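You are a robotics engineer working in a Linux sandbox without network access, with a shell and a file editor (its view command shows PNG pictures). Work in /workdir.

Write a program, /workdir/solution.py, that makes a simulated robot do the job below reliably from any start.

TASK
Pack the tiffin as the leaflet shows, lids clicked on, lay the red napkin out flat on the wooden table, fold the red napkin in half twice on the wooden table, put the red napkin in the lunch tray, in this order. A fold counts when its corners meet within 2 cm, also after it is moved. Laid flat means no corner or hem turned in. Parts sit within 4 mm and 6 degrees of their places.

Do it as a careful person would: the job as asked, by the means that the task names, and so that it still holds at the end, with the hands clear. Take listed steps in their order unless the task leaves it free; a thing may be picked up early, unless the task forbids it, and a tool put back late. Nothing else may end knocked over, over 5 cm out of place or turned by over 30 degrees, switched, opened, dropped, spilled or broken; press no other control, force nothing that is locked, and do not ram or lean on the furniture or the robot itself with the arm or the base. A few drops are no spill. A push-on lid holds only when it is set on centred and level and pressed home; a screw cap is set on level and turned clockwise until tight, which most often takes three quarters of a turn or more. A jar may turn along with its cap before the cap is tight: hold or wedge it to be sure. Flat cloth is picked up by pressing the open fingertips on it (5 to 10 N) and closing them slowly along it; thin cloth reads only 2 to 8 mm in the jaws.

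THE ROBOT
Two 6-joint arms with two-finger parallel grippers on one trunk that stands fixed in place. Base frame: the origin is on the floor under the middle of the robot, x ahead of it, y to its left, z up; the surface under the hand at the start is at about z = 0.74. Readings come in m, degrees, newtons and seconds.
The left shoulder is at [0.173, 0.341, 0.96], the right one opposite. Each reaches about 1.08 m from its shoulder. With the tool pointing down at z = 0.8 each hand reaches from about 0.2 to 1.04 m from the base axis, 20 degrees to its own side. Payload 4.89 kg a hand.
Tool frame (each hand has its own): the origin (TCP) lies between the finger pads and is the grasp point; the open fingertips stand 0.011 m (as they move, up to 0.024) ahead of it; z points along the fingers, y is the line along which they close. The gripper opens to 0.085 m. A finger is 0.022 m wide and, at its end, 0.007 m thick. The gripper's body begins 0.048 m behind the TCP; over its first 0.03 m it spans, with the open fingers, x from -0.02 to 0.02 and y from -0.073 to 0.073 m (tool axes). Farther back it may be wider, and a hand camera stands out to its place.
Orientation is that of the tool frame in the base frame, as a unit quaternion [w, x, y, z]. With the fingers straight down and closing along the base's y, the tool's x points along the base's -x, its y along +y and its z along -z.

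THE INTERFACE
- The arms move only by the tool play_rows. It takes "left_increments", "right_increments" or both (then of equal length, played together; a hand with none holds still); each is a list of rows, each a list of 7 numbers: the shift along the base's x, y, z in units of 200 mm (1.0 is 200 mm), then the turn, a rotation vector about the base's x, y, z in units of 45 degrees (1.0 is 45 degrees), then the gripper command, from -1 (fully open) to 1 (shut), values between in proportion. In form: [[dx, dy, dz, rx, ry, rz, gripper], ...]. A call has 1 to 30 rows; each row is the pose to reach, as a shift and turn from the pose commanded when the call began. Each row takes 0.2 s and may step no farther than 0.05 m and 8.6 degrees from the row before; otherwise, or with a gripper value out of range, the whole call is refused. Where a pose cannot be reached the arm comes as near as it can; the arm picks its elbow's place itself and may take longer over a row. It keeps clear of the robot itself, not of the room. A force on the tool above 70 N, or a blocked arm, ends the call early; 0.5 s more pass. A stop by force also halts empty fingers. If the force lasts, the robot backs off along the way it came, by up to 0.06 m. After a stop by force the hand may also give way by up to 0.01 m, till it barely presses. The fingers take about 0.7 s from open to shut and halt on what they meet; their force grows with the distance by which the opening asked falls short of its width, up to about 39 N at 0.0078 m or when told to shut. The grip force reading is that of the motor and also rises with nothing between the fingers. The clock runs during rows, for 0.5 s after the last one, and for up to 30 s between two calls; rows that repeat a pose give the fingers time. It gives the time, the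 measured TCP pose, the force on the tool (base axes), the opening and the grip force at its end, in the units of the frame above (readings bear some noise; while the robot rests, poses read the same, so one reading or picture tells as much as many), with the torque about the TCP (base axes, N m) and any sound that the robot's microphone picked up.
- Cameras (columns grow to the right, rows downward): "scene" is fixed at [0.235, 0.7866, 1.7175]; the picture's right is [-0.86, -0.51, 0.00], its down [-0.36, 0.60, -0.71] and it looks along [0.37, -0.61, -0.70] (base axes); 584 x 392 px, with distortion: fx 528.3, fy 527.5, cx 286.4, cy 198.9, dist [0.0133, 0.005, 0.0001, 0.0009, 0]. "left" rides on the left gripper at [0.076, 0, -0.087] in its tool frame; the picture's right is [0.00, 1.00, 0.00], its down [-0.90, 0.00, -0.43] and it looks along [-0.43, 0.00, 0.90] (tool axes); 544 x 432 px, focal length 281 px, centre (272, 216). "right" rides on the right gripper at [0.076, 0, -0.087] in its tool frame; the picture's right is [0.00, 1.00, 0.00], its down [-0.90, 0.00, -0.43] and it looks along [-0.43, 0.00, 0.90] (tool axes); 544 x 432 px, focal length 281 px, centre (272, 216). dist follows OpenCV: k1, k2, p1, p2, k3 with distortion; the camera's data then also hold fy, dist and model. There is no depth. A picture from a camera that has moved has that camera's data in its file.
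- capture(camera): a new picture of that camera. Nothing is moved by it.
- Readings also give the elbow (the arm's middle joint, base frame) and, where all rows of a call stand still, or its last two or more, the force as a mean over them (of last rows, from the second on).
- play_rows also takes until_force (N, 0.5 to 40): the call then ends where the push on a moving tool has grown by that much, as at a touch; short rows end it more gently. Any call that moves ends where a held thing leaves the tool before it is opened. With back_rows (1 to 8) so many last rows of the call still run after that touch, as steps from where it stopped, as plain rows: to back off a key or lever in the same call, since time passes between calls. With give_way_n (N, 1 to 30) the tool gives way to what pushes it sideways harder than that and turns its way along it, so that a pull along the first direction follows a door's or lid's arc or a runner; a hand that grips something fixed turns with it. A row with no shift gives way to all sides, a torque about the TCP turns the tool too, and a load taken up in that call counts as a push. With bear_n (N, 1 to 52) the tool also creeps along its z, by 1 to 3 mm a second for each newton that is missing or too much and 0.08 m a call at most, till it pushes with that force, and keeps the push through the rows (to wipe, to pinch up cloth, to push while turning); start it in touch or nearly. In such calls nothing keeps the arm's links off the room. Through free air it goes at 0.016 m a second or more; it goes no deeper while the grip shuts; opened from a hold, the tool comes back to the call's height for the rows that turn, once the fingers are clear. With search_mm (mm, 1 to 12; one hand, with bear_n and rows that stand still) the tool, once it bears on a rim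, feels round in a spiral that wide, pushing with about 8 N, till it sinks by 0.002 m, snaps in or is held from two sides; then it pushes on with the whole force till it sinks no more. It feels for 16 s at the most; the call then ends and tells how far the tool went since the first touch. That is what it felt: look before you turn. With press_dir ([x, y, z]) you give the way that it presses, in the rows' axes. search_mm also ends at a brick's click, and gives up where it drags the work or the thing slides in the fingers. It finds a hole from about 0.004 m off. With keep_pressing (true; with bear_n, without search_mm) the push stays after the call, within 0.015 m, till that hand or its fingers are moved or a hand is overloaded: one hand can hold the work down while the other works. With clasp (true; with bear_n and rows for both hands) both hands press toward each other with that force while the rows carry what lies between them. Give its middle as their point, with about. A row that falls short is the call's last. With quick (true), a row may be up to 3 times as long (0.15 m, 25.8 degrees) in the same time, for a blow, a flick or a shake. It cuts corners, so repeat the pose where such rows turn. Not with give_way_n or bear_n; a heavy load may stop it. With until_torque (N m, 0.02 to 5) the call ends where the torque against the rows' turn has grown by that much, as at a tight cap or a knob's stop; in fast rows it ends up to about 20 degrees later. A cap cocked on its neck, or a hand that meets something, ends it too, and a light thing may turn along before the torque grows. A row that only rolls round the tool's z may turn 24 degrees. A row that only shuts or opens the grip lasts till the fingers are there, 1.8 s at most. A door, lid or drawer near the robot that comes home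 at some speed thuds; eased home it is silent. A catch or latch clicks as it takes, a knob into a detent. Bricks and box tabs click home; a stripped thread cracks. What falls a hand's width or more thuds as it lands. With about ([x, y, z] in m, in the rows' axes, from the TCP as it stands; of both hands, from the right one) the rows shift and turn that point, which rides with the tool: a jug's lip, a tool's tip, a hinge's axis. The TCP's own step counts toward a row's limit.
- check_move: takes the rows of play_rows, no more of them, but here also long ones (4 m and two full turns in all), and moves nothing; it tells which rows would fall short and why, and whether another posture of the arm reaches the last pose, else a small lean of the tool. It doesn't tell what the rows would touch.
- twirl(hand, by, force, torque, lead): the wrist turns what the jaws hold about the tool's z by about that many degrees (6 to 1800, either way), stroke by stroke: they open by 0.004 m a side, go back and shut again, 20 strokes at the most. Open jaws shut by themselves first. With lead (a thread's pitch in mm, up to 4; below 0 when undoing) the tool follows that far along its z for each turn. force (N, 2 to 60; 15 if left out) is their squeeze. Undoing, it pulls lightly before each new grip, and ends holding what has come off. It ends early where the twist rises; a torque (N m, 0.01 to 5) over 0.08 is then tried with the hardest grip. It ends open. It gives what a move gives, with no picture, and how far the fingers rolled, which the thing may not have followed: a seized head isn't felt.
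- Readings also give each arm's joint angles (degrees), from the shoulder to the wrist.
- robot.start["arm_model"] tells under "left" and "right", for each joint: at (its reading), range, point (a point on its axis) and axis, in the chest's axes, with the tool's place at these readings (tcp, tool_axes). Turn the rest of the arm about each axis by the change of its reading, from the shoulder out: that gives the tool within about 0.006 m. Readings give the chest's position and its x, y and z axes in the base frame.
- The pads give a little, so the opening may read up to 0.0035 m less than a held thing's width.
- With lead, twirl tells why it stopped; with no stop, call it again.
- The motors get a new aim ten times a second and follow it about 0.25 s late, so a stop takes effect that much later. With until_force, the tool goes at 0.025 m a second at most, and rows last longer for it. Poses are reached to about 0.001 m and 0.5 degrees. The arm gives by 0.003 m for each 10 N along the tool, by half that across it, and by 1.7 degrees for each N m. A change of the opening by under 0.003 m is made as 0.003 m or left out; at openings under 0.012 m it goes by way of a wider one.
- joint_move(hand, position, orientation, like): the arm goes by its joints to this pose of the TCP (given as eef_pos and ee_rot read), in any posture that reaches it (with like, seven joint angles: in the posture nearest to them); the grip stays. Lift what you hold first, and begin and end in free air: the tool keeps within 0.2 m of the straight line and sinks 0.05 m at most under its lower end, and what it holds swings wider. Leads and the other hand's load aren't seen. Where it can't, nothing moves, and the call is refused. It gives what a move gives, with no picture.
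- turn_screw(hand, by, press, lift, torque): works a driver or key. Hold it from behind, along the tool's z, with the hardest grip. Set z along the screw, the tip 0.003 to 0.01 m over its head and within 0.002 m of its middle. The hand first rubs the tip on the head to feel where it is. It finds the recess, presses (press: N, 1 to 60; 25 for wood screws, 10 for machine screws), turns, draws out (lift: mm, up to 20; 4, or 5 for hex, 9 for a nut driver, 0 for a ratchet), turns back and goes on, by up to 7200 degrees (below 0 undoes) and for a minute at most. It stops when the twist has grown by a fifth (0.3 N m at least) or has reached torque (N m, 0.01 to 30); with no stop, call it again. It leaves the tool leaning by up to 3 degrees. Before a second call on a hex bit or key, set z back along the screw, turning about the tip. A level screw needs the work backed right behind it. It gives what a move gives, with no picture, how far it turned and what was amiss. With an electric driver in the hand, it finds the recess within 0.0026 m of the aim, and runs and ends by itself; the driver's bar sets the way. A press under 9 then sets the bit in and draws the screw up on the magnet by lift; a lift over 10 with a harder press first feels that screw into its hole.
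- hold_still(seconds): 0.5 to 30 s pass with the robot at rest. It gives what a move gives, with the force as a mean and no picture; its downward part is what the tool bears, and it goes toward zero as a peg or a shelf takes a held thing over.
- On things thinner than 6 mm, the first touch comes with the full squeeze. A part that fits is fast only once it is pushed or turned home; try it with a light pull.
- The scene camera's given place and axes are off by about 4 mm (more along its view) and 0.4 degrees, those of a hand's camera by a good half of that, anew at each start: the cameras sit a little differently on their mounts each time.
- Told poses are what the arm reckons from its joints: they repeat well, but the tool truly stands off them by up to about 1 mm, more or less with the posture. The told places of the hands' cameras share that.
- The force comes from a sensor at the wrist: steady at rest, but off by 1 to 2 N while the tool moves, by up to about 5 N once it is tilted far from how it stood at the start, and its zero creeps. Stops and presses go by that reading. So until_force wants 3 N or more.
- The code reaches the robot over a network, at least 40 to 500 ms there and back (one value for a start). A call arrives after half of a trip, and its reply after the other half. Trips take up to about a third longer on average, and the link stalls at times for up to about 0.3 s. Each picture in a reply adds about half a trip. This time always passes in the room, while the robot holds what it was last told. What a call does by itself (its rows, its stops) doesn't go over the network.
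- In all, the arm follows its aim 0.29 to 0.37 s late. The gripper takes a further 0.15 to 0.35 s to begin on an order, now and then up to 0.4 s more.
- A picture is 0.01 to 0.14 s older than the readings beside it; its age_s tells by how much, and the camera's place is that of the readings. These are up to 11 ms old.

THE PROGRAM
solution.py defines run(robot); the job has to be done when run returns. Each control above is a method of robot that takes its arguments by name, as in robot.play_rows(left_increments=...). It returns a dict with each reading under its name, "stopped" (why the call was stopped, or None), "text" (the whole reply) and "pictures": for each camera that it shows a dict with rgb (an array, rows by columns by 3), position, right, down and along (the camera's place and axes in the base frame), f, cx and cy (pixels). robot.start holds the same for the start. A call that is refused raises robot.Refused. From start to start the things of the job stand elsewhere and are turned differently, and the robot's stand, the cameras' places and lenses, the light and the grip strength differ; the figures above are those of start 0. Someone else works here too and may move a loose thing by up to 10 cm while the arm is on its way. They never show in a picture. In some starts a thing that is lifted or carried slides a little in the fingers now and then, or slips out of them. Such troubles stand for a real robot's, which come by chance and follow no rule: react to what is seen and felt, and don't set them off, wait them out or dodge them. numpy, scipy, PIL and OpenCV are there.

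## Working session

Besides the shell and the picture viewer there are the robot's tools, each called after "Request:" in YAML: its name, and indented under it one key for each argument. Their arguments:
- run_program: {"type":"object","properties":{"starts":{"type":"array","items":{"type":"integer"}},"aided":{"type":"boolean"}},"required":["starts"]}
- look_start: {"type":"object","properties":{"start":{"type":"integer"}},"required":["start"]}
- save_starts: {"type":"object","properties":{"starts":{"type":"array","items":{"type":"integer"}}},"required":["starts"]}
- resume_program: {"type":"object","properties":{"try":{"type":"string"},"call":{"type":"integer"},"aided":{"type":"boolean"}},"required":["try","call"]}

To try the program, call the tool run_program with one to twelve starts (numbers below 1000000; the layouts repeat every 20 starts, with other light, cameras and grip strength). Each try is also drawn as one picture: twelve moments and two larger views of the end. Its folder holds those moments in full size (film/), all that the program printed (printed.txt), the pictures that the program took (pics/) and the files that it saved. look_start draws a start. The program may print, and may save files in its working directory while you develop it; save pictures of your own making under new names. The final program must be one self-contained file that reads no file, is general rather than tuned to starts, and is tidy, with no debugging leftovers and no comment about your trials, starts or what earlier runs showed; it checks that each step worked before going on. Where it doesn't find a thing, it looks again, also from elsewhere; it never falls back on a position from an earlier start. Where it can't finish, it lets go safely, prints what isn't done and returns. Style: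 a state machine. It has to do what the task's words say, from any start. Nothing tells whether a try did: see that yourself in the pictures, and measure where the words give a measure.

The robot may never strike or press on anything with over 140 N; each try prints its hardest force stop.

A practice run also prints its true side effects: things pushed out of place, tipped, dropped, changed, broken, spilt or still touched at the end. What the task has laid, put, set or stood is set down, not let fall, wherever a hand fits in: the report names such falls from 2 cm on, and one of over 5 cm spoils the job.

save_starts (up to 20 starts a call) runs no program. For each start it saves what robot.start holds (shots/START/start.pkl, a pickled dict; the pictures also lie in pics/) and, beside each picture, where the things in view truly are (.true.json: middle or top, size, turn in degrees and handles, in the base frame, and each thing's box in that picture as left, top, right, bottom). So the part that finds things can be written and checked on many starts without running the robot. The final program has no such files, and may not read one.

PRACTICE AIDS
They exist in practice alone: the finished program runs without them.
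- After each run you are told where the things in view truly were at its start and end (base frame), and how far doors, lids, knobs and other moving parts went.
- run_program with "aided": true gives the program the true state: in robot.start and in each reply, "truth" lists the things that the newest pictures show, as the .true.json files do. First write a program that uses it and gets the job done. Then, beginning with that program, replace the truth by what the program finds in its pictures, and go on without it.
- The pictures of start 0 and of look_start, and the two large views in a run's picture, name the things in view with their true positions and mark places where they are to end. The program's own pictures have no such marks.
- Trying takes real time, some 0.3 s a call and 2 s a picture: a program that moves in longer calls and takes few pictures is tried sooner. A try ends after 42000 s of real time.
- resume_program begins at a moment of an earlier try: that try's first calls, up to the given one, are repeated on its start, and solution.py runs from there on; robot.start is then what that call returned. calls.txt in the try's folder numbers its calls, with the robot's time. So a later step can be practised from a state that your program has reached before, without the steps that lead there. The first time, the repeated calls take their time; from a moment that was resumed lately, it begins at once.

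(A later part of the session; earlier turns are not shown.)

```bash
cd /workdir; cat src/h_napkin.py src/z_run.py; cat dev/hook.py dev/x.py dev/build.sh dev/caps.py
```

```text
# ---------------------------------------------------------------- laying out, folding and moving the napkin

OVERHANG = 0.018    # so much cloth stands out over the table's edge without drooping
TRAY_LOOKOUTS = [(0.58, -0.38), (0.72, -0.42), (0.45, -0.55), (0.45, -0.2), (0.7, -0.15), (0.62, -0.7)]
NAPKIN_LOOKOUTS = [(0.0, 0.0), (0.0, -0.2), (0.0, 0.2), (0.12, 0.0), (-0.15, 0.0)]


class Napkin:
    """Works on the napkin in the free lane between the tray and the tiffin's board."""

    def __init__(self, rig, tiffin):
        self.rig, self.tiffin, self.hands = rig, tiffin, ClothHands(rig)
        self.tray = None    # its corners
        self.edge = None    # x of the table's near edge
        self.lane = None    # y of the lane's middle
        self.sheet = None   # the napkin as it was last seen
        self.folds = 0
        self.facing = 0.0   # the heading of the side opposite the second fold
        self.drawn = None   # x of the far side, once the near side is drawn over the table's edge

    # -- looking

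    def spot(self, ahead, left=0.0):
        """A point of the table, from where the lane's middle meets the near edge."""
        return np.array([self.edge + ahead, self.lane + left, CLOTH_TOP])

    def lookout(self, hand, point, lean=0.0):
        """A pose high over a point, or as near to it as the arm reaches."""
        reach = point[:2] - ARM_BASES[hand]
        wrist = at(ARM_BASES[hand] + unit(reach) * min(length(reach), 0.79), 1.25)
        rot = turn(LEFTWARD, -lean) * down()
        return Pose(wrist + rot.apply(0.24 * UP), rot, OPEN)

    def look_over(self, hand, point, lean=0.0):
        self.rig.travel({hand: self.lookout(hand, np.asarray(point), lean)}, CLEAR, within=0.1)
        return self.rig.look(hand)

    def locate_tray(self):
        last = [] if self.tray is None else [self.tray.mean(0)]
        for point in last + TRAY_LOOKOUTS:
            for _ in range(3):
                corners = find_tray(self.look_over(RIGHT, point))
                if corners is None or depth_inside(corners, corners.mean(0)) < 0.03:
                    break
                seen_from, point = point, corners.mean(0)
                if length(point[:2] - seen_from[:2]) < 0.025 and depth_inside(corners, point) > 0.1:
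                    self.tray = corners
                    return
        raise Trouble('the lunch tray is not to be seen')

    def survey(self):
        """Finds the tray, the lane and the table's edge."""
        self.locate_tray()
        self.lane = (self.tray[:, 1].max() + self.tiffin.board[:, 1].min()) / 2 - 0.012
        for back in (0.08, 0.16, 0.0):
            view = self.look_over(LEFT, [self.tray[:, 0].mean() - back, self.lane], -10)
            edge = find_wood(view, np.array([0.5, self.lane, TABLE]), AHEAD, 0.4, 0.16)
            if edge is not None:
                self.edge = edge[0]
                print('  tray', self.tray * 1000, 'lane', self.lane, 'edge', self.edge)  #DBG
                return
        raise Trouble('the edge of the table is not to be seen')

    def look(self):
        """Sees how the napkin lies, with the right hand out of the way."""
        for shift in NAPKIN_LOOKOUTS:
            point = self.spot(0.19 + shift[0], shift[1])
            self.rig.travel({LEFT: self.lookout(LEFT, point, -10), RIGHT: self.lookout(RIGHT, self.spot(0.1, -0.4 + shift[1]))},
                            CLEAR, within=0.1)
            self.sheet = find_sheet([self.rig.look(LEFT), self.look_over(LEFT, point, 10)], point, self.edge)
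            if self.sheet and np.abs(self.sheet.outline - point).max() < 0.29:
                seen(self)  #DBG
                return self.sheet
        raise Trouble('the napkin is not to be seen')

    # -- laying it out

    def far_corners(self):
        return {hand: self.sheet.tip(0.6 * AHEAD + side * LEFTWARD) for hand, side in OUTWARD.items()}

    def spread(self):
        """Drags the two far corners apart."""
        corners = self.far_corners()
        poses = {hand: tips_at(corners[hand] - 0.002 * AHEAD - 0.021 * side * LEFTWARD, 0, 0.0, 15, 14 * side)
                 for hand, side in OUTWARD.items()}
        self.hands.hover(poses, self.sheet)
        self.hands.bear_on(poses, 6)
        self.hands.slide({hand: self.spot(0.38, 0.17 * side) - corners[hand] for hand, side in OUTWARD.items()}, 6)
        self.hands.release(poses, AJAR)

    def shake_out(self):
        """Lets the napkin hang by its far corners in front of the table, and draws it back on over the edge."""
        def holding(ahead, height, lean=12):
            return {hand: tips_at(self.spot(ahead, 0.131 * side), 0, 0.0, lean, height=height) for hand, side in OUTWARD.items()}

        poses, inward = {}, {}
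        for hand, corner in self.far_corners().items():
            yaw = np.clip(self.sheet.pointing(corner) - 45 * OUTWARD[hand], -30, 30)
            inward[hand] = toward(yaw - 90 * OUTWARD[hand])
            poses[hand] = tips_at(corner + 0.025 * inward[hand] - 0.01 * toward(yaw), yaw, 0.034, 12)
        self.hands.hover(poses, self.sheet)
        self.hands.bear_on(poses, 6)
        peek(self, 'press', poses)  #DBG
        self.hands.pinch(inward, 6)
        peek(self, 'pinch', poses)  #DBG
        self.hands.carry(holding(0.34, 0.04))
        for way in ((0.1, 0.38), (-0.04, 0.38, 5), (-0.04, 0.08, 5), (0.22, 0.08), (0.35, 0.03)):
            self.hands.carry(holding(*way), 0.023)
        self.hands.bear_on(holding(0.365, 0.0), 5)
        peek(self, 'down', poses)  #DBG
        self.hands.unpinch({hand: -side * LEFTWARD for hand, side in OUTWARD.items()}, 5, 0.042)
        peek(self, 'released', poses)  #DBG

    def square_up(self):
        """Draws the ends of the shorter diagonal apart."""
        far_left, far_right, near_right, near_left = self.sheet.corners
        ends = min({LEFT: far_left, RIGHT: near_right}, {LEFT: near_left, RIGHT: far_right}, key=lambda ends: length(ends[LEFT] - ends[RIGHT]))
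        way = unit(ends[LEFT] - ends[RIGHT])
        poses = {hand: tips_at(ends[hand] - 0.035 * side * way + 0.01 * AHEAD, 0, AJAR, 10) for hand, side in OUTWARD.items()}
        self.hands.hover(poses, self.sheet)
        self.hands.bear_on(poses, 5)
        self.hands.slide({hand: side * way * (0.006 + 0.3 * abs(self.sheet.skew)) for hand, side in OUTWARD.items()}, 5)
        peek(self, 'pulled', [])  #DBG
        self.hands.release(poses, AJAR)

    # -- folding it

    def fold_once(self):
        """Lifts the napkin by its middle line, so that the halves hang together, and lays them down to the right."""
        far_left, far_right, near_right, near_left = self.sheet.corners
        near, far = (near_left + near_right) / 2, (far_left + far_right) / 2
        along, yaw = unit(far - near), heading(far - near)
        poses = {LEFT: tips_at(near + 0.018 * along, yaw, 0.042, 10), RIGHT: tips_at(far - 0.01 * along, yaw, 0.042, 15)}
        span = length(far - near) - 0.028

        def holding(aside, height, roll):
            return {LEFT: tips_at(self.spot(0.042, aside), 0, 0.0, 10, -roll, height),
                    RIGHT: tips_at(self.spot(0.042 + span, aside), 0, 0.0, 18, -roll, height)}

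        self.hands.hover(poses, self.sheet)
        self.hands.bear_on(poses, 10)
        self.hands.pinch(dict.fromkeys(poses, 0 * UP), 10)
        self.hands.carry(holding(0.0, 0.19, 20))
        peek(self, 'up1', [])  #DBG
        for way in ((0.155, 0.175, 35), (0.135, 0.155, 35), (0.06, 0.135, 35), (-0.07, 0.012, 35)):
            self.hands.carry(holding(*way))
        peek(self, 'down1', [])  #DBG
        self.folds = 1
        self.hands.release(poses, AJAR, -0.04 * LEFTWARD + 0.015 * UP)
        self.rig.move({hand: pose.opened(AJAR) for hand, pose in holding(-0.11, 0.09, 10).items()}, within=0.03)

    def holds_on(self, end):
        """A point for each hand on the napkin's far or near side, a little in from the corners."""
        left, right = self.sheet.corners[[0, 1] if end is AHEAD else [3, 2]]
        inward = unit(right - left)
        return {LEFT: left + 0.02 * inward, RIGHT: left + max(length(right - left) - 0.02, 0.148) * inward}

    def pull(self, end, goals):
        """Drags the folded napkin by its far or near side."""
        holds = self.holds_on(end)
        poses = side_by_side(moved(holds, -0.045 * end), -12 * (end is AHEAD), gap=AJAR, lean=10)
        self.hands.hover(poses, self.sheet)
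        self.hands.bear_on(poses, 5)
        self.hands.slide({hand: goals[hand] - holds[hand] for hand in holds}, 5)
        self.hands.withdraw(poses, 0.03 * UP)

    def draw_to_edge(self):
        """Draws the folded napkin's near side over the table's edge, or first into the lane and clear of the edge."""
        near, far = self.holds_on(BACK), self.holds_on(AHEAD)
        astray = max(abs((holds[LEFT] + holds[RIGHT])[1] / 2 - self.lane) for holds in (near, far))
        if astray > 0.035 or min(point[0] for point in near.values()) < self.edge + 0.004:
            half = length(far[LEFT] - far[RIGHT]) / 2
            self.pull(AHEAD, {hand: self.spot(0.04 + SIDE / self.folds, side * half) for hand, side in OUTWARD.items()})
        else:
            self.pull(BACK, {hand: at([self.edge - OVERHANG, point[1]], CLOTH_TOP) for hand, point in near.items()})
            self.drawn = self.edge - OVERHANG + np.mean([far[hand][0] - near[hand][0] for hand in near])

    def overhangs(self):
        """Whether the napkin has just been drawn over the edge, and is seen to have gone as far as it should."""
        drawn, self.drawn = self.drawn, None
        if drawn: print(' PEEK drawn', round((self.sheet.corners[:2, 0].mean() - drawn) * 1000, 1))  #DBG
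        return drawn is not None and abs(self.sheet.corners[:2, 0].mean() - drawn) < 0.007

    def take_overhang(self, lean=12.0):
        """Slips a finger of each hand under the overhanging hems, and takes all the layers by their faces."""
        points = {hand: at([self.edge, point[1]], CLOTH_TOP) for hand, point in self.holds_on(BACK).items()}

        def lower_tips_at(ahead, height, upper_height, tilt):
            gap = min((upper_height - height) / np.sin(np.radians(-tilt)), OPEN)
            to_middle = turn(LEFTWARD, tilt).apply(gap / 2 * AHEAD)
            return side_by_side(moved(points, ahead * AHEAD + to_middle), tilt, height + to_middle[2], gap, lean)

        self.hands.hover(side_by_side(moved(points, 0.01 * AHEAD), -15, 0.02, 0.05, lean), self.sheet)
        way = [(-0.024, 0.012, 0.05), (-0.021, -0.024, 0.014), (-0.005, -0.026, 0.012), (-0.007, -0.012, 0.016),
               (-0.002, 0.006, 0.02), (0.001, 0.008, 0.008)]
        tilt = self.rig.first_in_reach(range(-39, -20, 3), lambda tilt: lower_tips_at(*way[1], tilt - 2))
        for stop in way:
            self.rig.move(lower_tips_at(*stop, tilt), 0.012 if stop in way[:2] else 0.004)
            if stop == way[2]: peek(self, 'under', points)  #DBG
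        self.hands.shut(points)
        peek(self, 'shut', points)  #DBG
        return points, tilt

    def drop_hem(self, points, outward, tilt, height, lean=12.0):
        """Opens the fingers and draws them out from under the hem."""
        for way, rise in ((0.008, 0.003), (0.032, 0.004), (0.034, 0.05)):
            self.rig.move(side_by_side(moved(points, way * outward), tilt, height + rise, 0.03, lean), 0.005, within=0.03)
            if way == 0.032: peek(self, 'off', points)  #DBG

    def fold_twice(self):
        """Carries the near end of the halved napkin over to its far end."""
        far = self.holds_on(AHEAD)
        starts, _ = self.take_overhang()
        across = unit(far[RIGHT] - far[LEFT])
        along = np.cross(UP, across)
        end = far[LEFT] - (OVERHANG + 0.003) * along
        ends = {LEFT: end, RIGHT: end + length(starts[LEFT] - starts[RIGHT]) * across}

        def between(share, tilt, height):
            return side_by_side({hand: starts[hand] + share * (ends[hand] - starts[hand]) for hand in starts}, tilt, height)

        for way in ((0.08, -27, 0.05), (0.3, -15, 0.11), (0.55, -5, 0.125)):
            self.hands.carry(between(*way))
            if way[0] == 0.08: peek(self, 'lift2', starts)  #DBG
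        tilt = self.rig.first_in_reach(range(15, -25, -5), lambda tilt: between(1.1, tilt, 0.06))
        self.hands.carry(between(0.85, tilt, 0.075))
        self.hands.carry(between(1.0, tilt, 0.014), 0.01)
        self.folds, self.facing = 2, heading(along)
        self.drop_hem(ends, along, tilt, 0.014)

    # -- putting it in the tray

    def turn_left(self):
        """The turn that would make the folded napkin's hems face the robot."""
        square = heading(self.sheet.corners[0] - self.sheet.corners[1])
        self.facing += (square - self.facing + 45) % 90 - 45
        return -180 - self.facing

    def turn_round(self):
        """Slides the folded napkin round under one hand."""
        angle = self.turn_left()
        poses = {RIGHT: tips_at(self.sheet.centre, -angle / 2, 0.08)}
        self.rig.travel({LEFT: self.lookout(LEFT, self.spot(0.1, 0.35))}, CLEAR, within=0.1)
        self.hands.hover(poses, self.sheet)
        self.hands.bear_on(poses, 6)
        self.hands.slide({RIGHT: self.spot(0.135) - self.sheet.centre}, 6)
        for _ in range(2):
            self.hands.slide({RIGHT: 0 * UP}, 6, angle / 2)
            self.facing += angle / 2
        self.hands.release(poses, 0.08)

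    def put_in_tray(self):
        """Lifts the folded napkin by its hems, stands its fold in the tray and lays it down from there."""
        lean = np.interp(length(self.tray.mean(0)[:2] - ARM_BASES[LEFT]), [1.0, 1.08], [12, 30])
        starts, tilt = self.take_overhang(lean)
        along = toward((heading(self.tray[1] - self.tray[0]) + 45) % 90 - 45)
        across = np.cross(UP, along) * length(starts[LEFT] - starts[RIGHT]) / 2

        def in_tray(ahead):
            return {hand: self.tray.mean(0) + ahead * along + side * across for hand, side in OUTWARD.items()}

        def holding(ahead, tilt, height):
            return side_by_side(in_tray(ahead), tilt, height, lean=lean)

        for ahead, height in ((0.03, 0.07), (0.13, 0.195)):
            self.hands.carry(side_by_side(moved(starts, ahead * AHEAD), tilt, height, lean=lean))
            if ahead == 0.03: peek(self, 'lift3', starts)  #DBG
        for _ in range(3):
            choices = itertools.product((0.08, 0.06, 0.04, 0.02), (-25, -35, -45, -55))
            ahead, tilt = self.rig.first_in_reach(choices, lambda choice: holding(*choice, 0.195))
            self.hands.carry(holding(ahead, tilt, 0.195))
            shift = tray_shift([self.rig.look(hand) for hand in starts], self.tray)
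            print(' PEEK trayshift', shift * 1000)  #DBG
            if length(shift) < 0.012:
                break
            self.tray = self.tray + shift
        self.hands.carry(holding(ahead, tilt, 0.155))
        last_tilt = self.rig.first_in_reach(range(-35, 5, 5), lambda tilt: holding(-0.085, tilt, 0.018))
        self.hands.carry(holding(ahead - 0.085, (tilt + last_tilt) / 2, 0.1))
        self.hands.carry(holding(-0.057, last_tilt, 0.018), 0.01)
        self.drop_hem(in_tray(-0.057), -along, last_tilt, 0.018, lean)
        self.hands.withdraw(starts, 0.1 * UP + 0.04 * AHEAD)

    def lies_in_tray(self):
        """Whether the napkin is seen to lie folded inside the tray."""
        self.rig.travel({LEFT: self.lookout(LEFT, self.spot(0.1, 0.2))}, CLEAR, within=0.1)
        view = self.look_over(RIGHT, self.tray.mean(0))
        self.sheet = find_sheet([view], at(self.tray.mean(0), CLOTH_TOP + 0.006), self.edge)
        if self.sheet: seen(self)  #DBG
        return bool(self.sheet and self.sheet.measures(SIDE / 2, SIDE / 2, 0.03)
                    and min(depth_inside(self.tray, corner) for corner in self.sheet.corners) > 0)

    def let_go(self):
        """Lowers onto the table whatever the hands still hold of the napkin, and draws them clear."""
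        rig = self.rig
        holders = [hand for hand in OUTWARD if self.hands.holds(hand)]
        if holders:
            nearest = min(rig.pos(hand)[0] for hand in holders)
            if nearest < self.edge + 0.03:
                rig.play({hand: rig.here(hand).shifted((self.edge + 0.05 - nearest) * AHEAD + 0.02 * UP) for hand in OUTWARD}, 0.015)
            rig.play({hand: rig.here(hand).at_height(TABLE + 0.05) for hand in holders}, 0.015)
        rig.grip(OUTWARD, 0.03, rows=3)
        rig.play({hand: rig.here(hand).at_height(max(rig.pos(hand)[2], CLEAR)) for hand in OUTWARD}, 0.015)


# ---------------------------------------------------------------- the state machine

class State(enum.Enum):
    SURVEY = 'finding the parts'
    CALIBRATE = 'checking the camera'
    STAND_TIN = 'standing the bottom tin level'
    PUT_PART = 'putting a part in the tiffin'
    CLICK_LID = 'clicking a lid on'
    FIND_TRAY = 'finding the tray'
    INSPECT = 'looking at the napkin'
    SPREAD = 'spreading the napkin'
    SHAKE_OUT = 'laying the napkin out'
    SQUARE_UP = 'smoothing the napkin'
    FOLD_ONCE = 'making the first fold'
    DRAW_TO_EDGE = 'drawing the napkin to the edge'
    FOLD_TWICE = 'making the second fold'
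    TURN_ROUND = 'turning the napkin'
    PUT_IN_TRAY = 'putting the napkin in the tray'
    CHECK_TRAY = 'looking into the tray'
    DONE = 'done'


class Job:
    """One method for each state: it does that step and names the next state.

    The tiffin's states check their own work; those of the napkin leave that to INSPECT and CHECK_TRAY.
    """
    PACKING_ORDER = (TUB, TUB_LID, RING, CUTLET_TIN, LID)
    GOALS = ('pack the tiffin', 'lay the napkin out flat', 'fold it once', 'fold it twice', 'put it in the tray')

    def __init__(self, robot):
        self.rig = Rig(robot)
        self.tiffin = Tiffin(self.rig)
        self.napkin = Napkin(self.rig, self.tiffin)
        self.failures = collections.Counter()
        self.laid_flat = False

    def packed(self):
        return LID in self.tiffin.packed

    def part(self):
        return self.PACKING_ORDER[len(self.tiffin.packed)]

    def part_done(self):
        self.tiffin.packed.append(self.part())
        return State.FIND_TRAY if self.packed() else State.PUT_PART

    def not_done(self):
        return self.GOALS[self.packed() + self.laid_flat + self.napkin.folds:]

    # -- the tiffin's states

    def survey(self):
        self.rig.move({RIGHT: Pose(np.array([0.5, -0.35, 1.05]), down(), OPEN)})
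        self.tiffin.survey()
        return State.CALIBRATE

    def calibrate(self):
        self.tiffin.calibrate()
        return State.STAND_TIN

    def stand_tin(self):
        return State.PUT_PART if self.tiffin.stand_tin() else State.STAND_TIN

    def put_part(self):
        if not self.tiffin.put(self.part(), self.failures[self.part()]):
            return State.PUT_PART
        return State.CLICK_LID if self.part() in (TUB_LID, LID) else self.part_done()

    def click_lid(self):
        if self.tiffin.click(self.part()):
            return self.part_done()
        self.tiffin.place(self.part(), self.failures[self.part()])
        return State.PUT_PART

    # -- the napkin's states

    def find_tray(self):
        self.napkin.survey()
        return State.INSPECT

    def inspect(self):
        napkin = self.napkin
        sheet = napkin.look()
        overhangs = napkin.overhangs()
        hidden = OVERHANG * (sheet.tip(BACK)[0] < napkin.edge + 0.004)
        if napkin.folds == 2 and sheet.measures(SIDE / 2 - hidden, SIDE / 2, 0.03):
            if overhangs:
                return State.PUT_IN_TRAY
            return State.TURN_ROUND if abs(napkin.turn_left()) > 15 else State.DRAW_TO_EDGE
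        if napkin.folds and sheet.measures(SIDE - hidden, SIDE / 2, 0.03):
            napkin.folds = 1
            return State.FOLD_TWICE if overhangs else State.DRAW_TO_EDGE
        smoothed = self.laid_flat and not napkin.folds
        napkin.folds = 0
        self.laid_flat = bool(sheet.measures(SIDE, SIDE, 0.018) and sheet.dents.max() < 0.012)
        if self.laid_flat:
            return State.SQUARE_UP if abs(sheet.skew) > (0.01 if smoothed else 0.004) else State.FOLD_ONCE
        far = napkin.far_corners()
        return State.SHAKE_OUT if length(far[LEFT] - far[RIGHT]) > 0.8 * SIDE else State.SPREAD

    def spread(self):
        self.napkin.spread()
        return State.INSPECT

    def shake_out(self):
        self.napkin.shake_out()
        return State.INSPECT

    def square_up(self):
        self.napkin.square_up()
        return State.INSPECT

    def fold_once(self):
        self.napkin.fold_once()
        return State.INSPECT

    def draw_to_edge(self):
        self.napkin.draw_to_edge()
        return State.INSPECT

    def fold_twice(self):
        self.napkin.fold_twice()
        return State.INSPECT

    def turn_round(self):
        self.napkin.turn_round()
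        return State.INSPECT

    def put_in_tray(self):
        self.napkin.put_in_tray()
        return State.CHECK_TRAY

    def check_tray(self):
        return State.DONE if self.napkin.lies_in_tray() else State.INSPECT

    # -- after trouble

    def let_go(self):
        if self.packed():
            return self.napkin.let_go()
        if self.tiffin.held:
            self.tiffin.set_down()
        self.rig.play({LEFT: self.rig.here(LEFT).shifted(0.05 * UP)}, step=0.01)

    def after_trouble(self, state):
        """The state to go on from."""
        if state in (State.SURVEY, State.CALIBRATE, State.FIND_TRAY, State.CHECK_TRAY):
            return state
        if self.packed():
            return State.INSPECT
        self.failures[self.part()] += 1
        return State.STAND_TIN


def run(robot):
    job, state, visits = Job(robot), State.SURVEY, collections.Counter()
    state = begin(job, robot)  #DBG
    while state is not State.DONE:
        step = state, len(job.tiffin.packed)
        visits[step] += 1
        if visits[step] > (60 if state is State.INSPECT else 12):
            print('Not done:', ', '.join(job.not_done()))
            return
        if stop_here(job, state, visits[step]): return  #DBG
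        try:
            state = getattr(job, state.name.lower())()
        except (Trouble, robot.Refused) as trouble:
            print(f'While {state.value}: {trouble}')
            with contextlib.suppress(Trouble, robot.Refused):
                job.let_go()
            state = job.after_trouble(state)


# ---- development hooks
import pickle, builtins
np.set_printoptions(precision=1, suppress=True, linewidth=200)
_log = open('log.txt', 'w'); _n = [0]; _truth = {}
def print(*a):
    builtins.print(*a, file=_log, flush=True)
    if str(a[0])[:1] != ' ': builtins.print(*a)
def _tr(r):
    t = r.get('truth') or []
    if isinstance(t, dict): t = t.get('things', t)
    _truth.update({x['name']: x for x in t})
def keep(rig, hand, reply):
    _n[0] += 1; _tr(reply); c = rig.cameras[hand]
    pickle.dump(dict(reply, mount=c.mount, wood_sum=c.wood_sum, state={k: v for k, v in rig.readings.items() if k not in ('pictures', 'arm_model')}), open(f'cap_{_n[0]:03d}.pkl', 'wb'))
    print(f'  pic {_n[0]} {hand}')
def played(rig, goals, options):
    l = rig.readings; _tr(l)
    for h in goals:
        print(f"      t={l['time_s']} {h[0]} p={l[h+'_eef_pos']} e={(rig.pos(h)-goals[h].pos)*1000} F={l[h+'_contact_force']} g={l[h+'_finger_gap']}/{l[h+'_finger_force']}", {k: v for k, v in options.items() if k != 'press_dir'} or '', l.get('heard', ''), (l['stopped'] or '')[10:85], 'REACH' if 'out of reach' in l['text'] else '')
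_N = {'bottom tin': ('bottom tiffin tin', .023), 'mayo tub': ('mini mayo tub', .014), 'tub lid': ('white tub lid', .0052), 'cooling ring': ('cooling ring', .0085), 'cutlet tin': ('cutlet tin', .025), 'tiffin lid': ('tiffin lid', -.009)}
def report(rig, tag, part, disc, share):
    n, h = _N[part.name]; t = _truth.get(n)
    print(f'  {tag} {part.name} {disc.centre*1000} tilt {disc.tilt:.1f} share {share:.2f}', f"ERR {(disc.centre-h*disc.axis-t['centre'])*1000} truetilt {t['tilt']}" if t else '')
K = {}
def _corners(n):
    t = _truth.get('red napkin')
    if not t or 'own_corners' not in t: return ''
    c = np.array(t['own_corners']); o = ((c - at(n.spot(0), TABLE)) * 1000).round().astype(int)
    d = np.linalg.norm(c[:, None] - c[None], axis=-1) * 1000
    return ' '.join(f'{x},{y},{z}' for x, y, z in o) + f" top {round(t['top_z']*1000-740)} open {t['lies_open']}" + (f' SPREAD {d.max():.0f}' if d.max() < 100 else f' PAIRS {d[0,1]:.0f} {d[2,3]:.0f}' if d[0, 1] < 80 else f' DIAG {d[0,2]-d[1,3]:.0f}')
def seen(n):
    s = n.sheet; o = ((s.corners - n.spot(0)) * 1000).round().astype(int)
    print(' SEEN', ' '.join(f'{x},{y}' for x, y, z in o), f'share {s.share:.3f} skew {s.skew*1000:.0f} sides', (s.sides * 1000).round(), 'dents', (s.dents * 1000).round(), '| TRUE', _corners(n), 'pic', _n[0], 'call', _calls[0])
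    im = np.nan_to_num(s.colours).clip(0, 255).astype(np.uint8)[:, :, ::-1].copy()
    px = lambda p: np.round((np.array(p) - s.grid[0, 0])[:, 1::-1] / PLAN_STEP).astype(np.int32)
    cv2.polylines(im, [px(s.outline)], True, (0, 160, 0)); cv2.polylines(im, [px(s.corners)], True, (255, 0, 0))
    for p in px(_truth.get('red napkin', {}).get('own_corners', np.zeros((0, 3)))): cv2.circle(im, tuple(map(int, p)), 2, (0, 0, 0), -1)
    cv2.imwrite(f'sheet_{_n[0]:03d}.png', im[::-1, ::-1])
def peek(n, tag, hands):
    if not K.get('peek'): return
    for h in hands: n.rig.look(h)
    if not hands: _tr(n.rig.robot.capture(camera='scene'))
    print(' PEEK', tag, _corners(n), 'gaps', n.rig.gap(LEFT), n.rig.gap(RIGHT), 'pic', _n[0], 'call', _calls[0])
_calls = [0]
def counted(robot):
    for name in ('play_rows', 'capture', 'check_move'):
        def wrap(f):
            def g(**k): _calls[0] += 1; return f(**k)
            return g
        setattr(robot, name, wrap(getattr(robot, name)))
def which(robot): return {np.float64(0.235): 0, np.float64(-0.1028): 1, np.float64(0.0339): 2, np.float64(0.2115): 3, np.float64(0.0981): 4, np.float64(0.5448): 5, np.float64(0.0393): 6, np.float64(0.1422): 7, np.float64(-0.0284): 8, np.float64(0.2096): 9, np.float64(0.1327): 10, np.float64(0.093): 11, np.float64(0.3796): 12, np.float64(0.2513): 13, np.float64(-0.0524): 14, np.float64(0.1878): 15, np.float64(0.2148): 16, np.float64(0.4197): 17, np.float64(0.4542): 18, np.float64(0.367): 19}.get(round(robot.start['pictures']['scene']['position'][0], 4))
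def begin(job, robot):
    counted(robot); _tr(robot.start); setup(which(robot))
    if not K.get('napkin_only'): return State.SURVEY
    job.survey(); job.calibrate()
    while not job.tiffin.stand_tin(): pass
    job.tiffin.packed = [LID]
    return State.FIND_TRAY
def stop_here(job, state, visits):
    print(' STATE', state.name, len(job.tiffin.packed), job.rig.readings['time_s'], 'call', _calls[0])
    if state is State.FIND_TRAY: print(' MOUNT', job.rig.cameras[LEFT].mount.round(5).tolist())
    if visits > K.get('limit', {}).get(state.name, 99): print('STOPPED', state.name); return True
def setup(i):
    K.update(peek=1, limit=dict(SPREAD=2, SHAKE_OUT=3, DRAW_TO_EDGE=6, SQUARE_UP=3, FOLD_ONCE=2))
#!/bin/bash
# build.sh [run file]: development build;  build.sh final: clean build
cd /workdir
if [ "$1" = final ]; then cat src/*.py | grep -v '#DBG' > solution.py; else cat src/*.py dev/hook.py $1 > solution.py; fi
python3 -m py_compile solution.py && wc -l solution.py; date
import re,subprocess
def caps(run,s,tags,off=-1,nth=0):
    log=open(f'/workdir/runs/{run}_start{s}/log.txt').read(); out=[]
    for t in tags.split():
        m=re.findall(rf'PEEK {t} .*pic (\d+)',log)
        if len(m)>nth: out.append(f'/workdir/runs/{run}_start{s}/cap_{int(m[nth])+off:03d}.pkl')
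    return out
def show(files,cols=5,scale=0.5,box=(0,0,544,432)):
    subprocess.run(['python3','crops.py',str(cols),str(scale),*map(str,box)]+files,cwd='/workdir/dev')
```

```bash
cd /workdir; cat src/e_tiffin.py
```

```text
# ---------------------------------------------------------------- packing the tiffin

@dataclass(frozen=True)
class Grasp:
    entry: float        # opening on the way down
    squeeze: float      # opening asked for to hold the part
    width: float        # what the jaws then read
    leeway: float       # by how much that reading may differ
    release: float      # opening that lets it go
    depth: float        # of the fingertips under the traced rim
    seat: float         # height of that rim over the bottom tin's rim, once the part is in its place
    top: float = 0.0    # of the part's highest point over the traced rim
    side: float = 0.0   # of the jaws from the part's axis


GRASPS = {
    TIN: Grasp(0.024, 0.0, 0.0042, 0.0027, 0.018, 0.018, 0.0, side=0.0505),
    TUB: Grasp(0.060, 0.039, 0.0437, 0.0027, 0.052, 0.015, -0.015),
    TUB_LID: Grasp(0.066, 0.047, 0.0517, 0.0027, 0.059, 0.0085, -0.0095, top=0.0015),
    RING: Grasp(0.016, 0.048, 0.047, 0.005, 0.028, 0.0045, -0.023, top=0.002),
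    CUTLET_TIN: Grasp(0.022, 0.0, 0.0042, 0.0027, 0.018, 0.018, 0.043, side=0.0505),
    LID: Grasp(0.050, 0.0, 0.026, 0.003, 0.045, -0.011, 0.0455, top=0.026),
}
COVERS = (CUTLET_TIN, LID)
LOOKOUTS = [(0.52, 0.27, 1.10), (0.55, 0.40, 1.05), (0.55, 0.14, 1.05), (0.72, 0.36, 1.02), (0.72, 0.18, 1.02),
            (0.42, 0.30, 1.02), (0.60, -0.02, 1.08), (0.60, 0.55, 1.08)]
CLICKS = ('snap', 'click')


class Tiffin:
    """Packs the tiffin with the left hand."""

    def __init__(self, rig):
        self.rig = rig
        self.places = {}    # part: where it was last seen
        self.packed = []
        self.board = None   # its corners
        self.held = None    # the part in the jaws
        self.offset = None  # of the middle of its rim, in the tool's axes

    # -- looking

    def top(self):
        """Height of the highest part that is not in the hand."""
        tops = [disc.centre[2] + GRASPS[part].top for part, disc in self.places.items() if part is not self.held]
        return max(tops + [BOARD + CUTLET_TIN.height])

    def seat(self, part):
        """Where the middle of the part's rim belongs."""
        return self.places[TIN].centre + GRASPS[part].seat * UP

    def look_from(self, pos, yaw=0.0):
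        self.rig.travel({LEFT: Pose(np.array(pos), down(yaw), OPEN)}, self.top() + 0.045, within=0.15)
        return self.rig.look(LEFT)

    def looks(self, part, point):
        """How a part looks at a point: down in the tin the ring shows only its top face."""
        return SUNK_RING if part is RING and TIN in self.places and length(point - self.seat(RING)) < 0.01 else part

    def spot(self, view, part, around, reach):
        """Seeks the part at the height of a point first, then at the other heights where it could lie."""
        loose = BOARD + part.height
        highest = loose if part is TIN else max(BOARD + TIN.height + GRASPS[part].seat, loose + TIN.height)
        fits = []
        for z in [around[2], *np.arange(loose, highest + 0.01, 0.014)]:
            fits.append(spot(view, self.looks(part, at(around, z)), at(around, z), reach))
            if fits[-1][1] > 0.7 or part not in self.places:
                break
        return max(fits, key=lambda fit: fit[1])[0]

    def spot_anywhere(self, view, part):
        return self.spot(view, part, at(view.tcp + [0.08, 0, 0], BOARD + part.height), view.tcp[2] - BOARD)

    def survey(self):
        """Looks over the table until every part has been seen."""
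        for lookout in LOOKOUTS:
            view = self.look_from(lookout)
            for part in GRASPS:
                disc = part not in self.places and self.spot_anywhere(view, part)
                if disc:
                    self.places[part] = disc
            if len(self.places) == len(GRASPS):
                return self.find_board()
        raise Trouble('not found: ' + ', '.join(part.name for part in GRASPS if part not in self.places))

    def find_board(self):
        middle = np.mean([disc.centre for disc in self.places.values()], 0)
        grid = plan_grid(at(middle, BOARD), 0.3, 0.004)
        for shift in (0.0, -0.08, 0.08):
            r, g, b = np.moveaxis(self.look_from(at(middle + [shift, 0, 0], 1.08)).colours(grid), -1, 0)
            self.board = patch_corners(grid, (b > 1.04 * r) & (b < 1.35 * r) & (g > r) & (r > 60))
            if self.board is not None and depth_inside(self.board, self.board.mean(0)) > TIN.radius:
                return
        raise Trouble('the board under the parts is not to be seen')

    def close_views(self, part, guess, yaws):
        """Pictures of the part from close by and from several sides, with its pose in each; None if it is not there."""
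        views, discs = [], []
        # With the hand a little past the part, the camera looks down into the tin.
        past = 0.03 if part is CUTLET_TIN or length((guess - self.seat(TIN))[:2]) < 0.1 else 0.0
        for yaw in yaws:
            view = self.look_from(at(guess + past * toward(yaw), max(guess[2] + 0.08, self.top() + 0.045)), yaw)
            disc = self.spot(view, part, guess, 0.03)
            if not disc:
                return None
            views.append(view)
            discs.append(disc)
        return views, discs

    def guesses(self, part):
        """Places to seek a part: where it was, where a wider look shows it, in the stack, all over the table."""
        last = self.places[part].centre
        yield last
        for count, lookout in enumerate([at(last - [0.04, 0, 0], 1.02)] + LOOKOUTS):
            disc = self.spot_anywhere(self.look_from(lookout), part)
            if disc:
                yield disc.centre
            if count == 0 and part is not TIN:
                yield self.seat(part)

    def find(self, part, yaws):
        for guess in self.guesses(part):
            found = self.close_views(part, guess, yaws)
            if found:
                return found
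        raise Trouble(f'the {part.name} is not to be seen')

    def measure(self, part):
        """The part's pose from two sides."""
        views, discs = self.find(part, (-70, 20))
        guess = Disc.of(np.mean([disc.numbers() for disc in discs], 0))
        tries = around_pose(guess, 0.003, 0.001, 12, np.arange(-0.008, 0.009, 0.002))
        disc, share = best_fit(views, self.looks(part, guess.centre), tries, (1, 1, 0.01, 1, 1))
        report(self.rig, 'measure', part, disc, share)  #DBG
        if share < 0.45:
            self.places[part] = discs[-1]
            raise Trouble(f'the pictures of the {part.name} do not agree')
        if depth_inside(self.board, disc.centre) > 0.008 and abs(disc.centre[2] - part.height - BOARD) < 0.002:
            disc = Disc(at(disc.centre, BOARD + part.height), UP)
        elif np.radians(disc.tilt) * 2 * part.radius < 0.6 * (BOARD - TABLE):
            disc.axis = UP
        self.places[part] = disc
        return disc

    def calibrate(self):
        """Finds out how the camera sits on the hand."""
        views, discs = self.find(CUTLET_TIN, (70, -10, -90))
        fits = [fit_pose([view], CUTLET_TIN, disc)[0] for view, disc in zip(views, discs)]
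        mount, disc = fit_mount(views, CUTLET_TIN, fits)
        report(self.rig, f'mount {mount * 1000}', CUTLET_TIN, disc, agreement(views, CUTLET_TIN, disc))  #DBG
        if length(mount[:3]) > 0.015 or agreement(views, CUTLET_TIN, disc) < 0.45:
            raise Trouble('the pictures for the camera check do not agree')
        self.rig.cameras[LEFT].mount = mount
        self.places[CUTLET_TIN] = disc

    def follow(self, view, part, disc, height_spread=0.0005):
        """How far the part is from where it is expected, if a picture shows it about there and so tilted; else None."""
        spread = (1, 1, height_spread, 0.005, 0.005)
        found, share = best_fit([view], part, around_pose(disc, 0.004, 0.0007, 0), spread, disc)
        report(self.rig, f'follow {(found.centre - disc.centre) * 1000}', part, found, share)  #DBG
        return at(found.centre - disc.centre, 0) if share > 0.4 else None

    def shift_stack(self, shift):
        for part in [TIN] + self.packed:
            self.places[part] = Disc(self.places[part].centre + at(shift, 0), UP)

    def follow_stack(self, view):
        """Notes where the stack stands, by its uppermost tin. Gives how far it has moved."""
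        part = CUTLET_TIN if CUTLET_TIN in self.packed else TIN
        shift = self.follow(view, part, Disc(self.seat(part), UP))
        if shift is None:
            now = spot(view, part, self.seat(part), 0.12)[0]
            if not now or now.tilt > 4:
                raise Trouble(f'the {part.name} no longer stands where it did')
            shift = at(now.centre - self.seat(part), 0)
        if length(shift) > 0.0015:
            self.shift_stack(shift)
        return length(shift)

    def room(self, part, point):
        """How much room a part would have all round, standing on the board at a point."""
        gaps = [length((point - place.centre)[:2]) - other.radius - part.radius
                for other, place in self.places.items() if other is not part and other not in self.packed]
        return min(gaps + [depth_inside(self.board, point) - 0.7 * part.radius])

    def free_spot(self, part):
        points = plan_grid(at(self.board.mean(0), BOARD), 0.15, 0.005).reshape(-1, 3)
        return max(points, key=lambda point: self.room(part, point) - 0.3 * stretch(LEFT, point))

    # -- picking up

    def grasp_pose(self, part, disc):
        """The way of holding the part that leaves the fingers most room and turns the wrist least."""
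        grasp = GRASPS[part]
        tip = tip_length(grasp.width)
        half = max(grasp.entry, grasp.squeeze) / 2
        hull = [[x, side * (half + out), tip - back] for x in (-0.012, 0.012) for side in (-1, 1)
                for out, back in ((0.008, 0.0), (0.015, 0.03), (0.032, 0.05))] + [[0.1, 0, -0.065]]

        def merit(pose):
            points = pose.pos + pose.rot.apply(hull)
            room = [0.012, 3 * (points[:, 2].min() - TABLE)]
            for other, place in self.places.items():
                if other is not part:
                    beside = np.linalg.norm((points - place.centre)[:, :2], axis=-1) - other.radius
                    over = points[:, 2] - place.centre[2] - GRASPS[other].top
                    room.append(np.maximum(np.abs(beside) if GRASPS[other].side else beside, over).min())
            return min(room) - 0.002 * (pose.rot * down().inv()).magnitude() - 0.2 * stretch(LEFT, pose.pos)

        poses = []
        for yaw, side in itertools.product(range(-90, 91, 15), (-grasp.side, grasp.side)):
            rot = swing(UP, disc.axis) * down(yaw)
            poses.append(Pose(disc.centre + rot.apply([0, side, grasp.depth - tip]), rot, grasp.entry))
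        return max(poses, key=merit)

    def jaws_hold(self, part):
        return abs(self.rig.gap(LEFT) - GRASPS[part].width) < GRASPS[part].leeway

    def pick(self, part, disc):
        rig, grasp = self.rig, GRASPS[part]
        pose = self.grasp_pose(part, disc)
        rig.travel({LEFT: pose.shifted(disc.axis * (grasp.depth + grasp.top + 0.035))}, self.top() + 0.04, step=0.03)
        touched = rig.feel({LEFT: pose}, step=0.005)
        shift = self.follow(rig.look(LEFT), part, disc)
        if shift is None or length(shift) > 0.003 or (touched and length(rig.pos(LEFT) - pose.pos) > 0.004):
            raise Trouble(f'the {part.name} is not between the fingers')
        if touched:
            rig.play({LEFT: rig.here(LEFT).shifted(0.003 * disc.axis)})
        rig.grip([LEFT], grasp.squeeze, rows=3)
        if not self.jaws_hold(part):
            rig.grip([LEFT], grasp.squeeze)
        if not self.jaws_hold(part):
            rig.grip([LEFT], grasp.entry)
            raise Trouble(f'the jaws did not close on the {part.name}')
        self.held, self.offset = part, rig.rot(LEFT).inv().apply(disc.centre - rig.pos(LEFT))
        self.offset[1] = np.sign(self.offset[1]) * grasp.side

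    def in_hand(self):
        """Where the held part should be, by the way it was gripped."""
        rot = self.rig.rot(LEFT)
        return Disc(self.rig.pos(LEFT) + rot.apply(self.offset), rot.apply(-UP))

    def check_hold(self, view):
        """Makes sure that the part still sits in the jaws as it was gripped."""
        part, expected = self.held, self.in_hand()
        shift = self.follow(view, part, expected, height_spread=0.0015)
        if shift is None and part is RING and not colours_suit(view, part, expected):
            self.held = None
        if shift is None or length(shift) > 0.003:
            raise Trouble(f'the {part.name} has slipped')

    # -- setting down

    def carrying(self, centre):
        """The pose that holds the part level with the middle of its rim at a point."""
        aim = self.rig.aims[LEFT]
        rot = swing(aim.rot.apply(-UP), UP) * aim.rot
        return Pose(centre - rot.apply(self.offset), rot, aim.gap)

    def carry(self, point):
        """Carries the part low over the others to above a point."""
        part = self.held
        pose = self.carrying(at(point, self.top() + part.height + 0.01))
        self.rig.travel({LEFT: pose}, pose.pos[2], step=0.02, within=0.0015)
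        if not self.jaws_hold(part):
            self.held = None
            raise Trouble(f'the {part.name} slipped out of the fingers')

    def let_go(self):
        rig, grasp = self.rig, GRASPS[self.held]
        rig.grip([LEFT], grasp.release, rows=3)
        self.held = None
        away = rig.rot(LEFT).apply([0, 0, -(grasp.depth + grasp.top + 0.025)])
        rig.play({LEFT: rig.here(LEFT).shifted(away)}, step=0.008)

    def set_down(self):
        """Stands the held part on a free spot of the board."""
        part = self.held
        point = self.free_spot(part)
        self.carry(point)
        self.rig.feel({LEFT: self.carrying(at(point, TABLE + part.height - 0.004))})
        self.places[part] = Disc(at(point, BOARD + part.height), UP)
        self.let_go()

    def waiting_place(self, part):
        """Where the held part leaves the stack in view: over it, or beside it if it would hide it."""
        if part not in COVERS:
            return self.seat(part)
        aside = self.rig.rot(LEFT).apply([0, 0.105, 0])
        side = self.offset[1] if GRASPS[part].side else aside @ (self.rig.pos(LEFT) - self.seat(part))
        return self.seat(part) + np.copysign(1, side) * aside

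    def lower_into_place(self, part, nudge):
        """Lowers the held part until it rests. Says whether it went home."""
        rig = self.rig
        goal = at(self.places[TUB if part is TUB_LID else TIN].centre, self.seat(part)[2]) + nudge
        self.carry(goal)
        pose = self.carrying(goal)
        if part is RING:
            # The fingers are inside the ring, so they can only go down as far as the tub's lid.
            pose = pose.at_height(self.seat(TUB_LID)[2] + GRASPS[TUB_LID].top + tip_length(GRASPS[RING].release))
            rig.feel({LEFT: pose}, step=0.003)
            home = rig.pos(LEFT)[2] < pose.pos[2] + 0.005
        else:
            rests = rig.feel({LEFT: pose.shifted(-0.008 * UP)}, step=0.003)
            print('   short', round((rig.pos(LEFT)[2] - pose.pos[2]) * 1000, 1), rests)  #DBG
            if 0.0025 < rig.pos(LEFT)[2] - pose.pos[2] < 0.007:
                rig.press([LEFT], 6, rows=2, search_mm=2)
                print('SEARCHED', part.name, (rig.pos(LEFT) - pose.pos) * 1000)  #DBG
            home = rests and rig.pos(LEFT)[2] < pose.pos[2] + 0.0025
        return home and (part in COVERS or self.follow_stack(rig.look(LEFT)) < 0.003)

    def insert(self, part, nudge):
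        for _ in range(3):
            self.carry(self.waiting_place(part))
            view = self.rig.look(LEFT)
            self.check_hold(view)
            if self.follow_stack(view) < 0.004:
                break
        if not self.lower_into_place(part, nudge):
            raise Trouble(f'the {part.name} does not go into its place')
        self.places[part] = Disc(self.seat(part), UP)
        self.let_go()

    # -- the steps

    def stand_tin(self):
        """Says whether the bottom tin stands level and well on the board; moves it to such a place if not."""
        if CUTLET_TIN in self.packed:
            self.shift_stack(self.measure(CUTLET_TIN).centre - self.seat(CUTLET_TIN))
            return True
        disc = self.measure(TIN)
        for part in self.packed:
            if length(self.places[part].centre - self.seat(part)) > 0.004:
                self.places[part] = Disc(self.seat(part), UP)
        no_better_place = self.room(TIN, self.free_spot(TIN)) < 0.012
        if disc.tilt < 2 and (depth_inside(self.board, disc.centre) > 0.7 * TIN.radius or no_better_place):
            return True
        self.pick(TIN, disc)
        self.set_down()
        return False

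    def put(self, part, failures):
        """Says whether a part is seen to sit in its place; moves it there, or to a level spot first, if not."""
        disc = self.measure(part)
        miss = disc.centre - self.seat(part)
        if part in COVERS and abs(miss[2]) < 0.0025 and disc.tilt < 2:
            # Only a cover that is nested in the stack lies this low and level.
            self.shift_stack(miss)
        elif part not in COVERS and length(miss[:2]) < 0.01:
            self.follow_stack(self.rig.look(LEFT))
        miss = disc.centre - self.seat(part)
        if length(miss[:2]) < 0.004 and abs(miss[2]) < 0.0035 and disc.tilt < 6:
            return True
        self.place(part, failures)
        return False

    def place(self, part, failures):
        """Moves a part to its seat, aiming a little to one side after repeated failures."""
        disc = self.places[part]
        self.pick(part, disc)
        self.rig.sounds = ''
        if disc.tilt > 2:
            self.set_down()
        else:
            self.insert(part, 0.0013 * toward(137 * failures) * (failures > 2))

    def click(self, part):
        """Presses on the middle of a lid, harder and harder, until it is heard to snap."""
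        rig = self.rig
        pose = Pose(self.seat(part) + (GRASPS[part].top + tip_length(0)) * UP, down(), 0.0)
        rig.travel({LEFT: pose.shifted(0.03 * UP)}, self.top() + 0.04)
        rig.grip([LEFT], 0.0)
        if not rig.feel({LEFT: pose.shifted(-0.007 * UP)}) or rig.pos(LEFT)[2] > pose.pos[2] + 0.004:
            raise Trouble(f'the {part.name} is not under the fingers')
        for force in (20, 30, 40, 52):
            rig.press([LEFT], force, rows=6)
            if any(sound in rig.sounds for sound in CLICKS):
                break
        rig.play({LEFT: pose.shifted(0.05 * UP)}, step=0.01)
        return any(sound in rig.sounds for sound in CLICKS)
```

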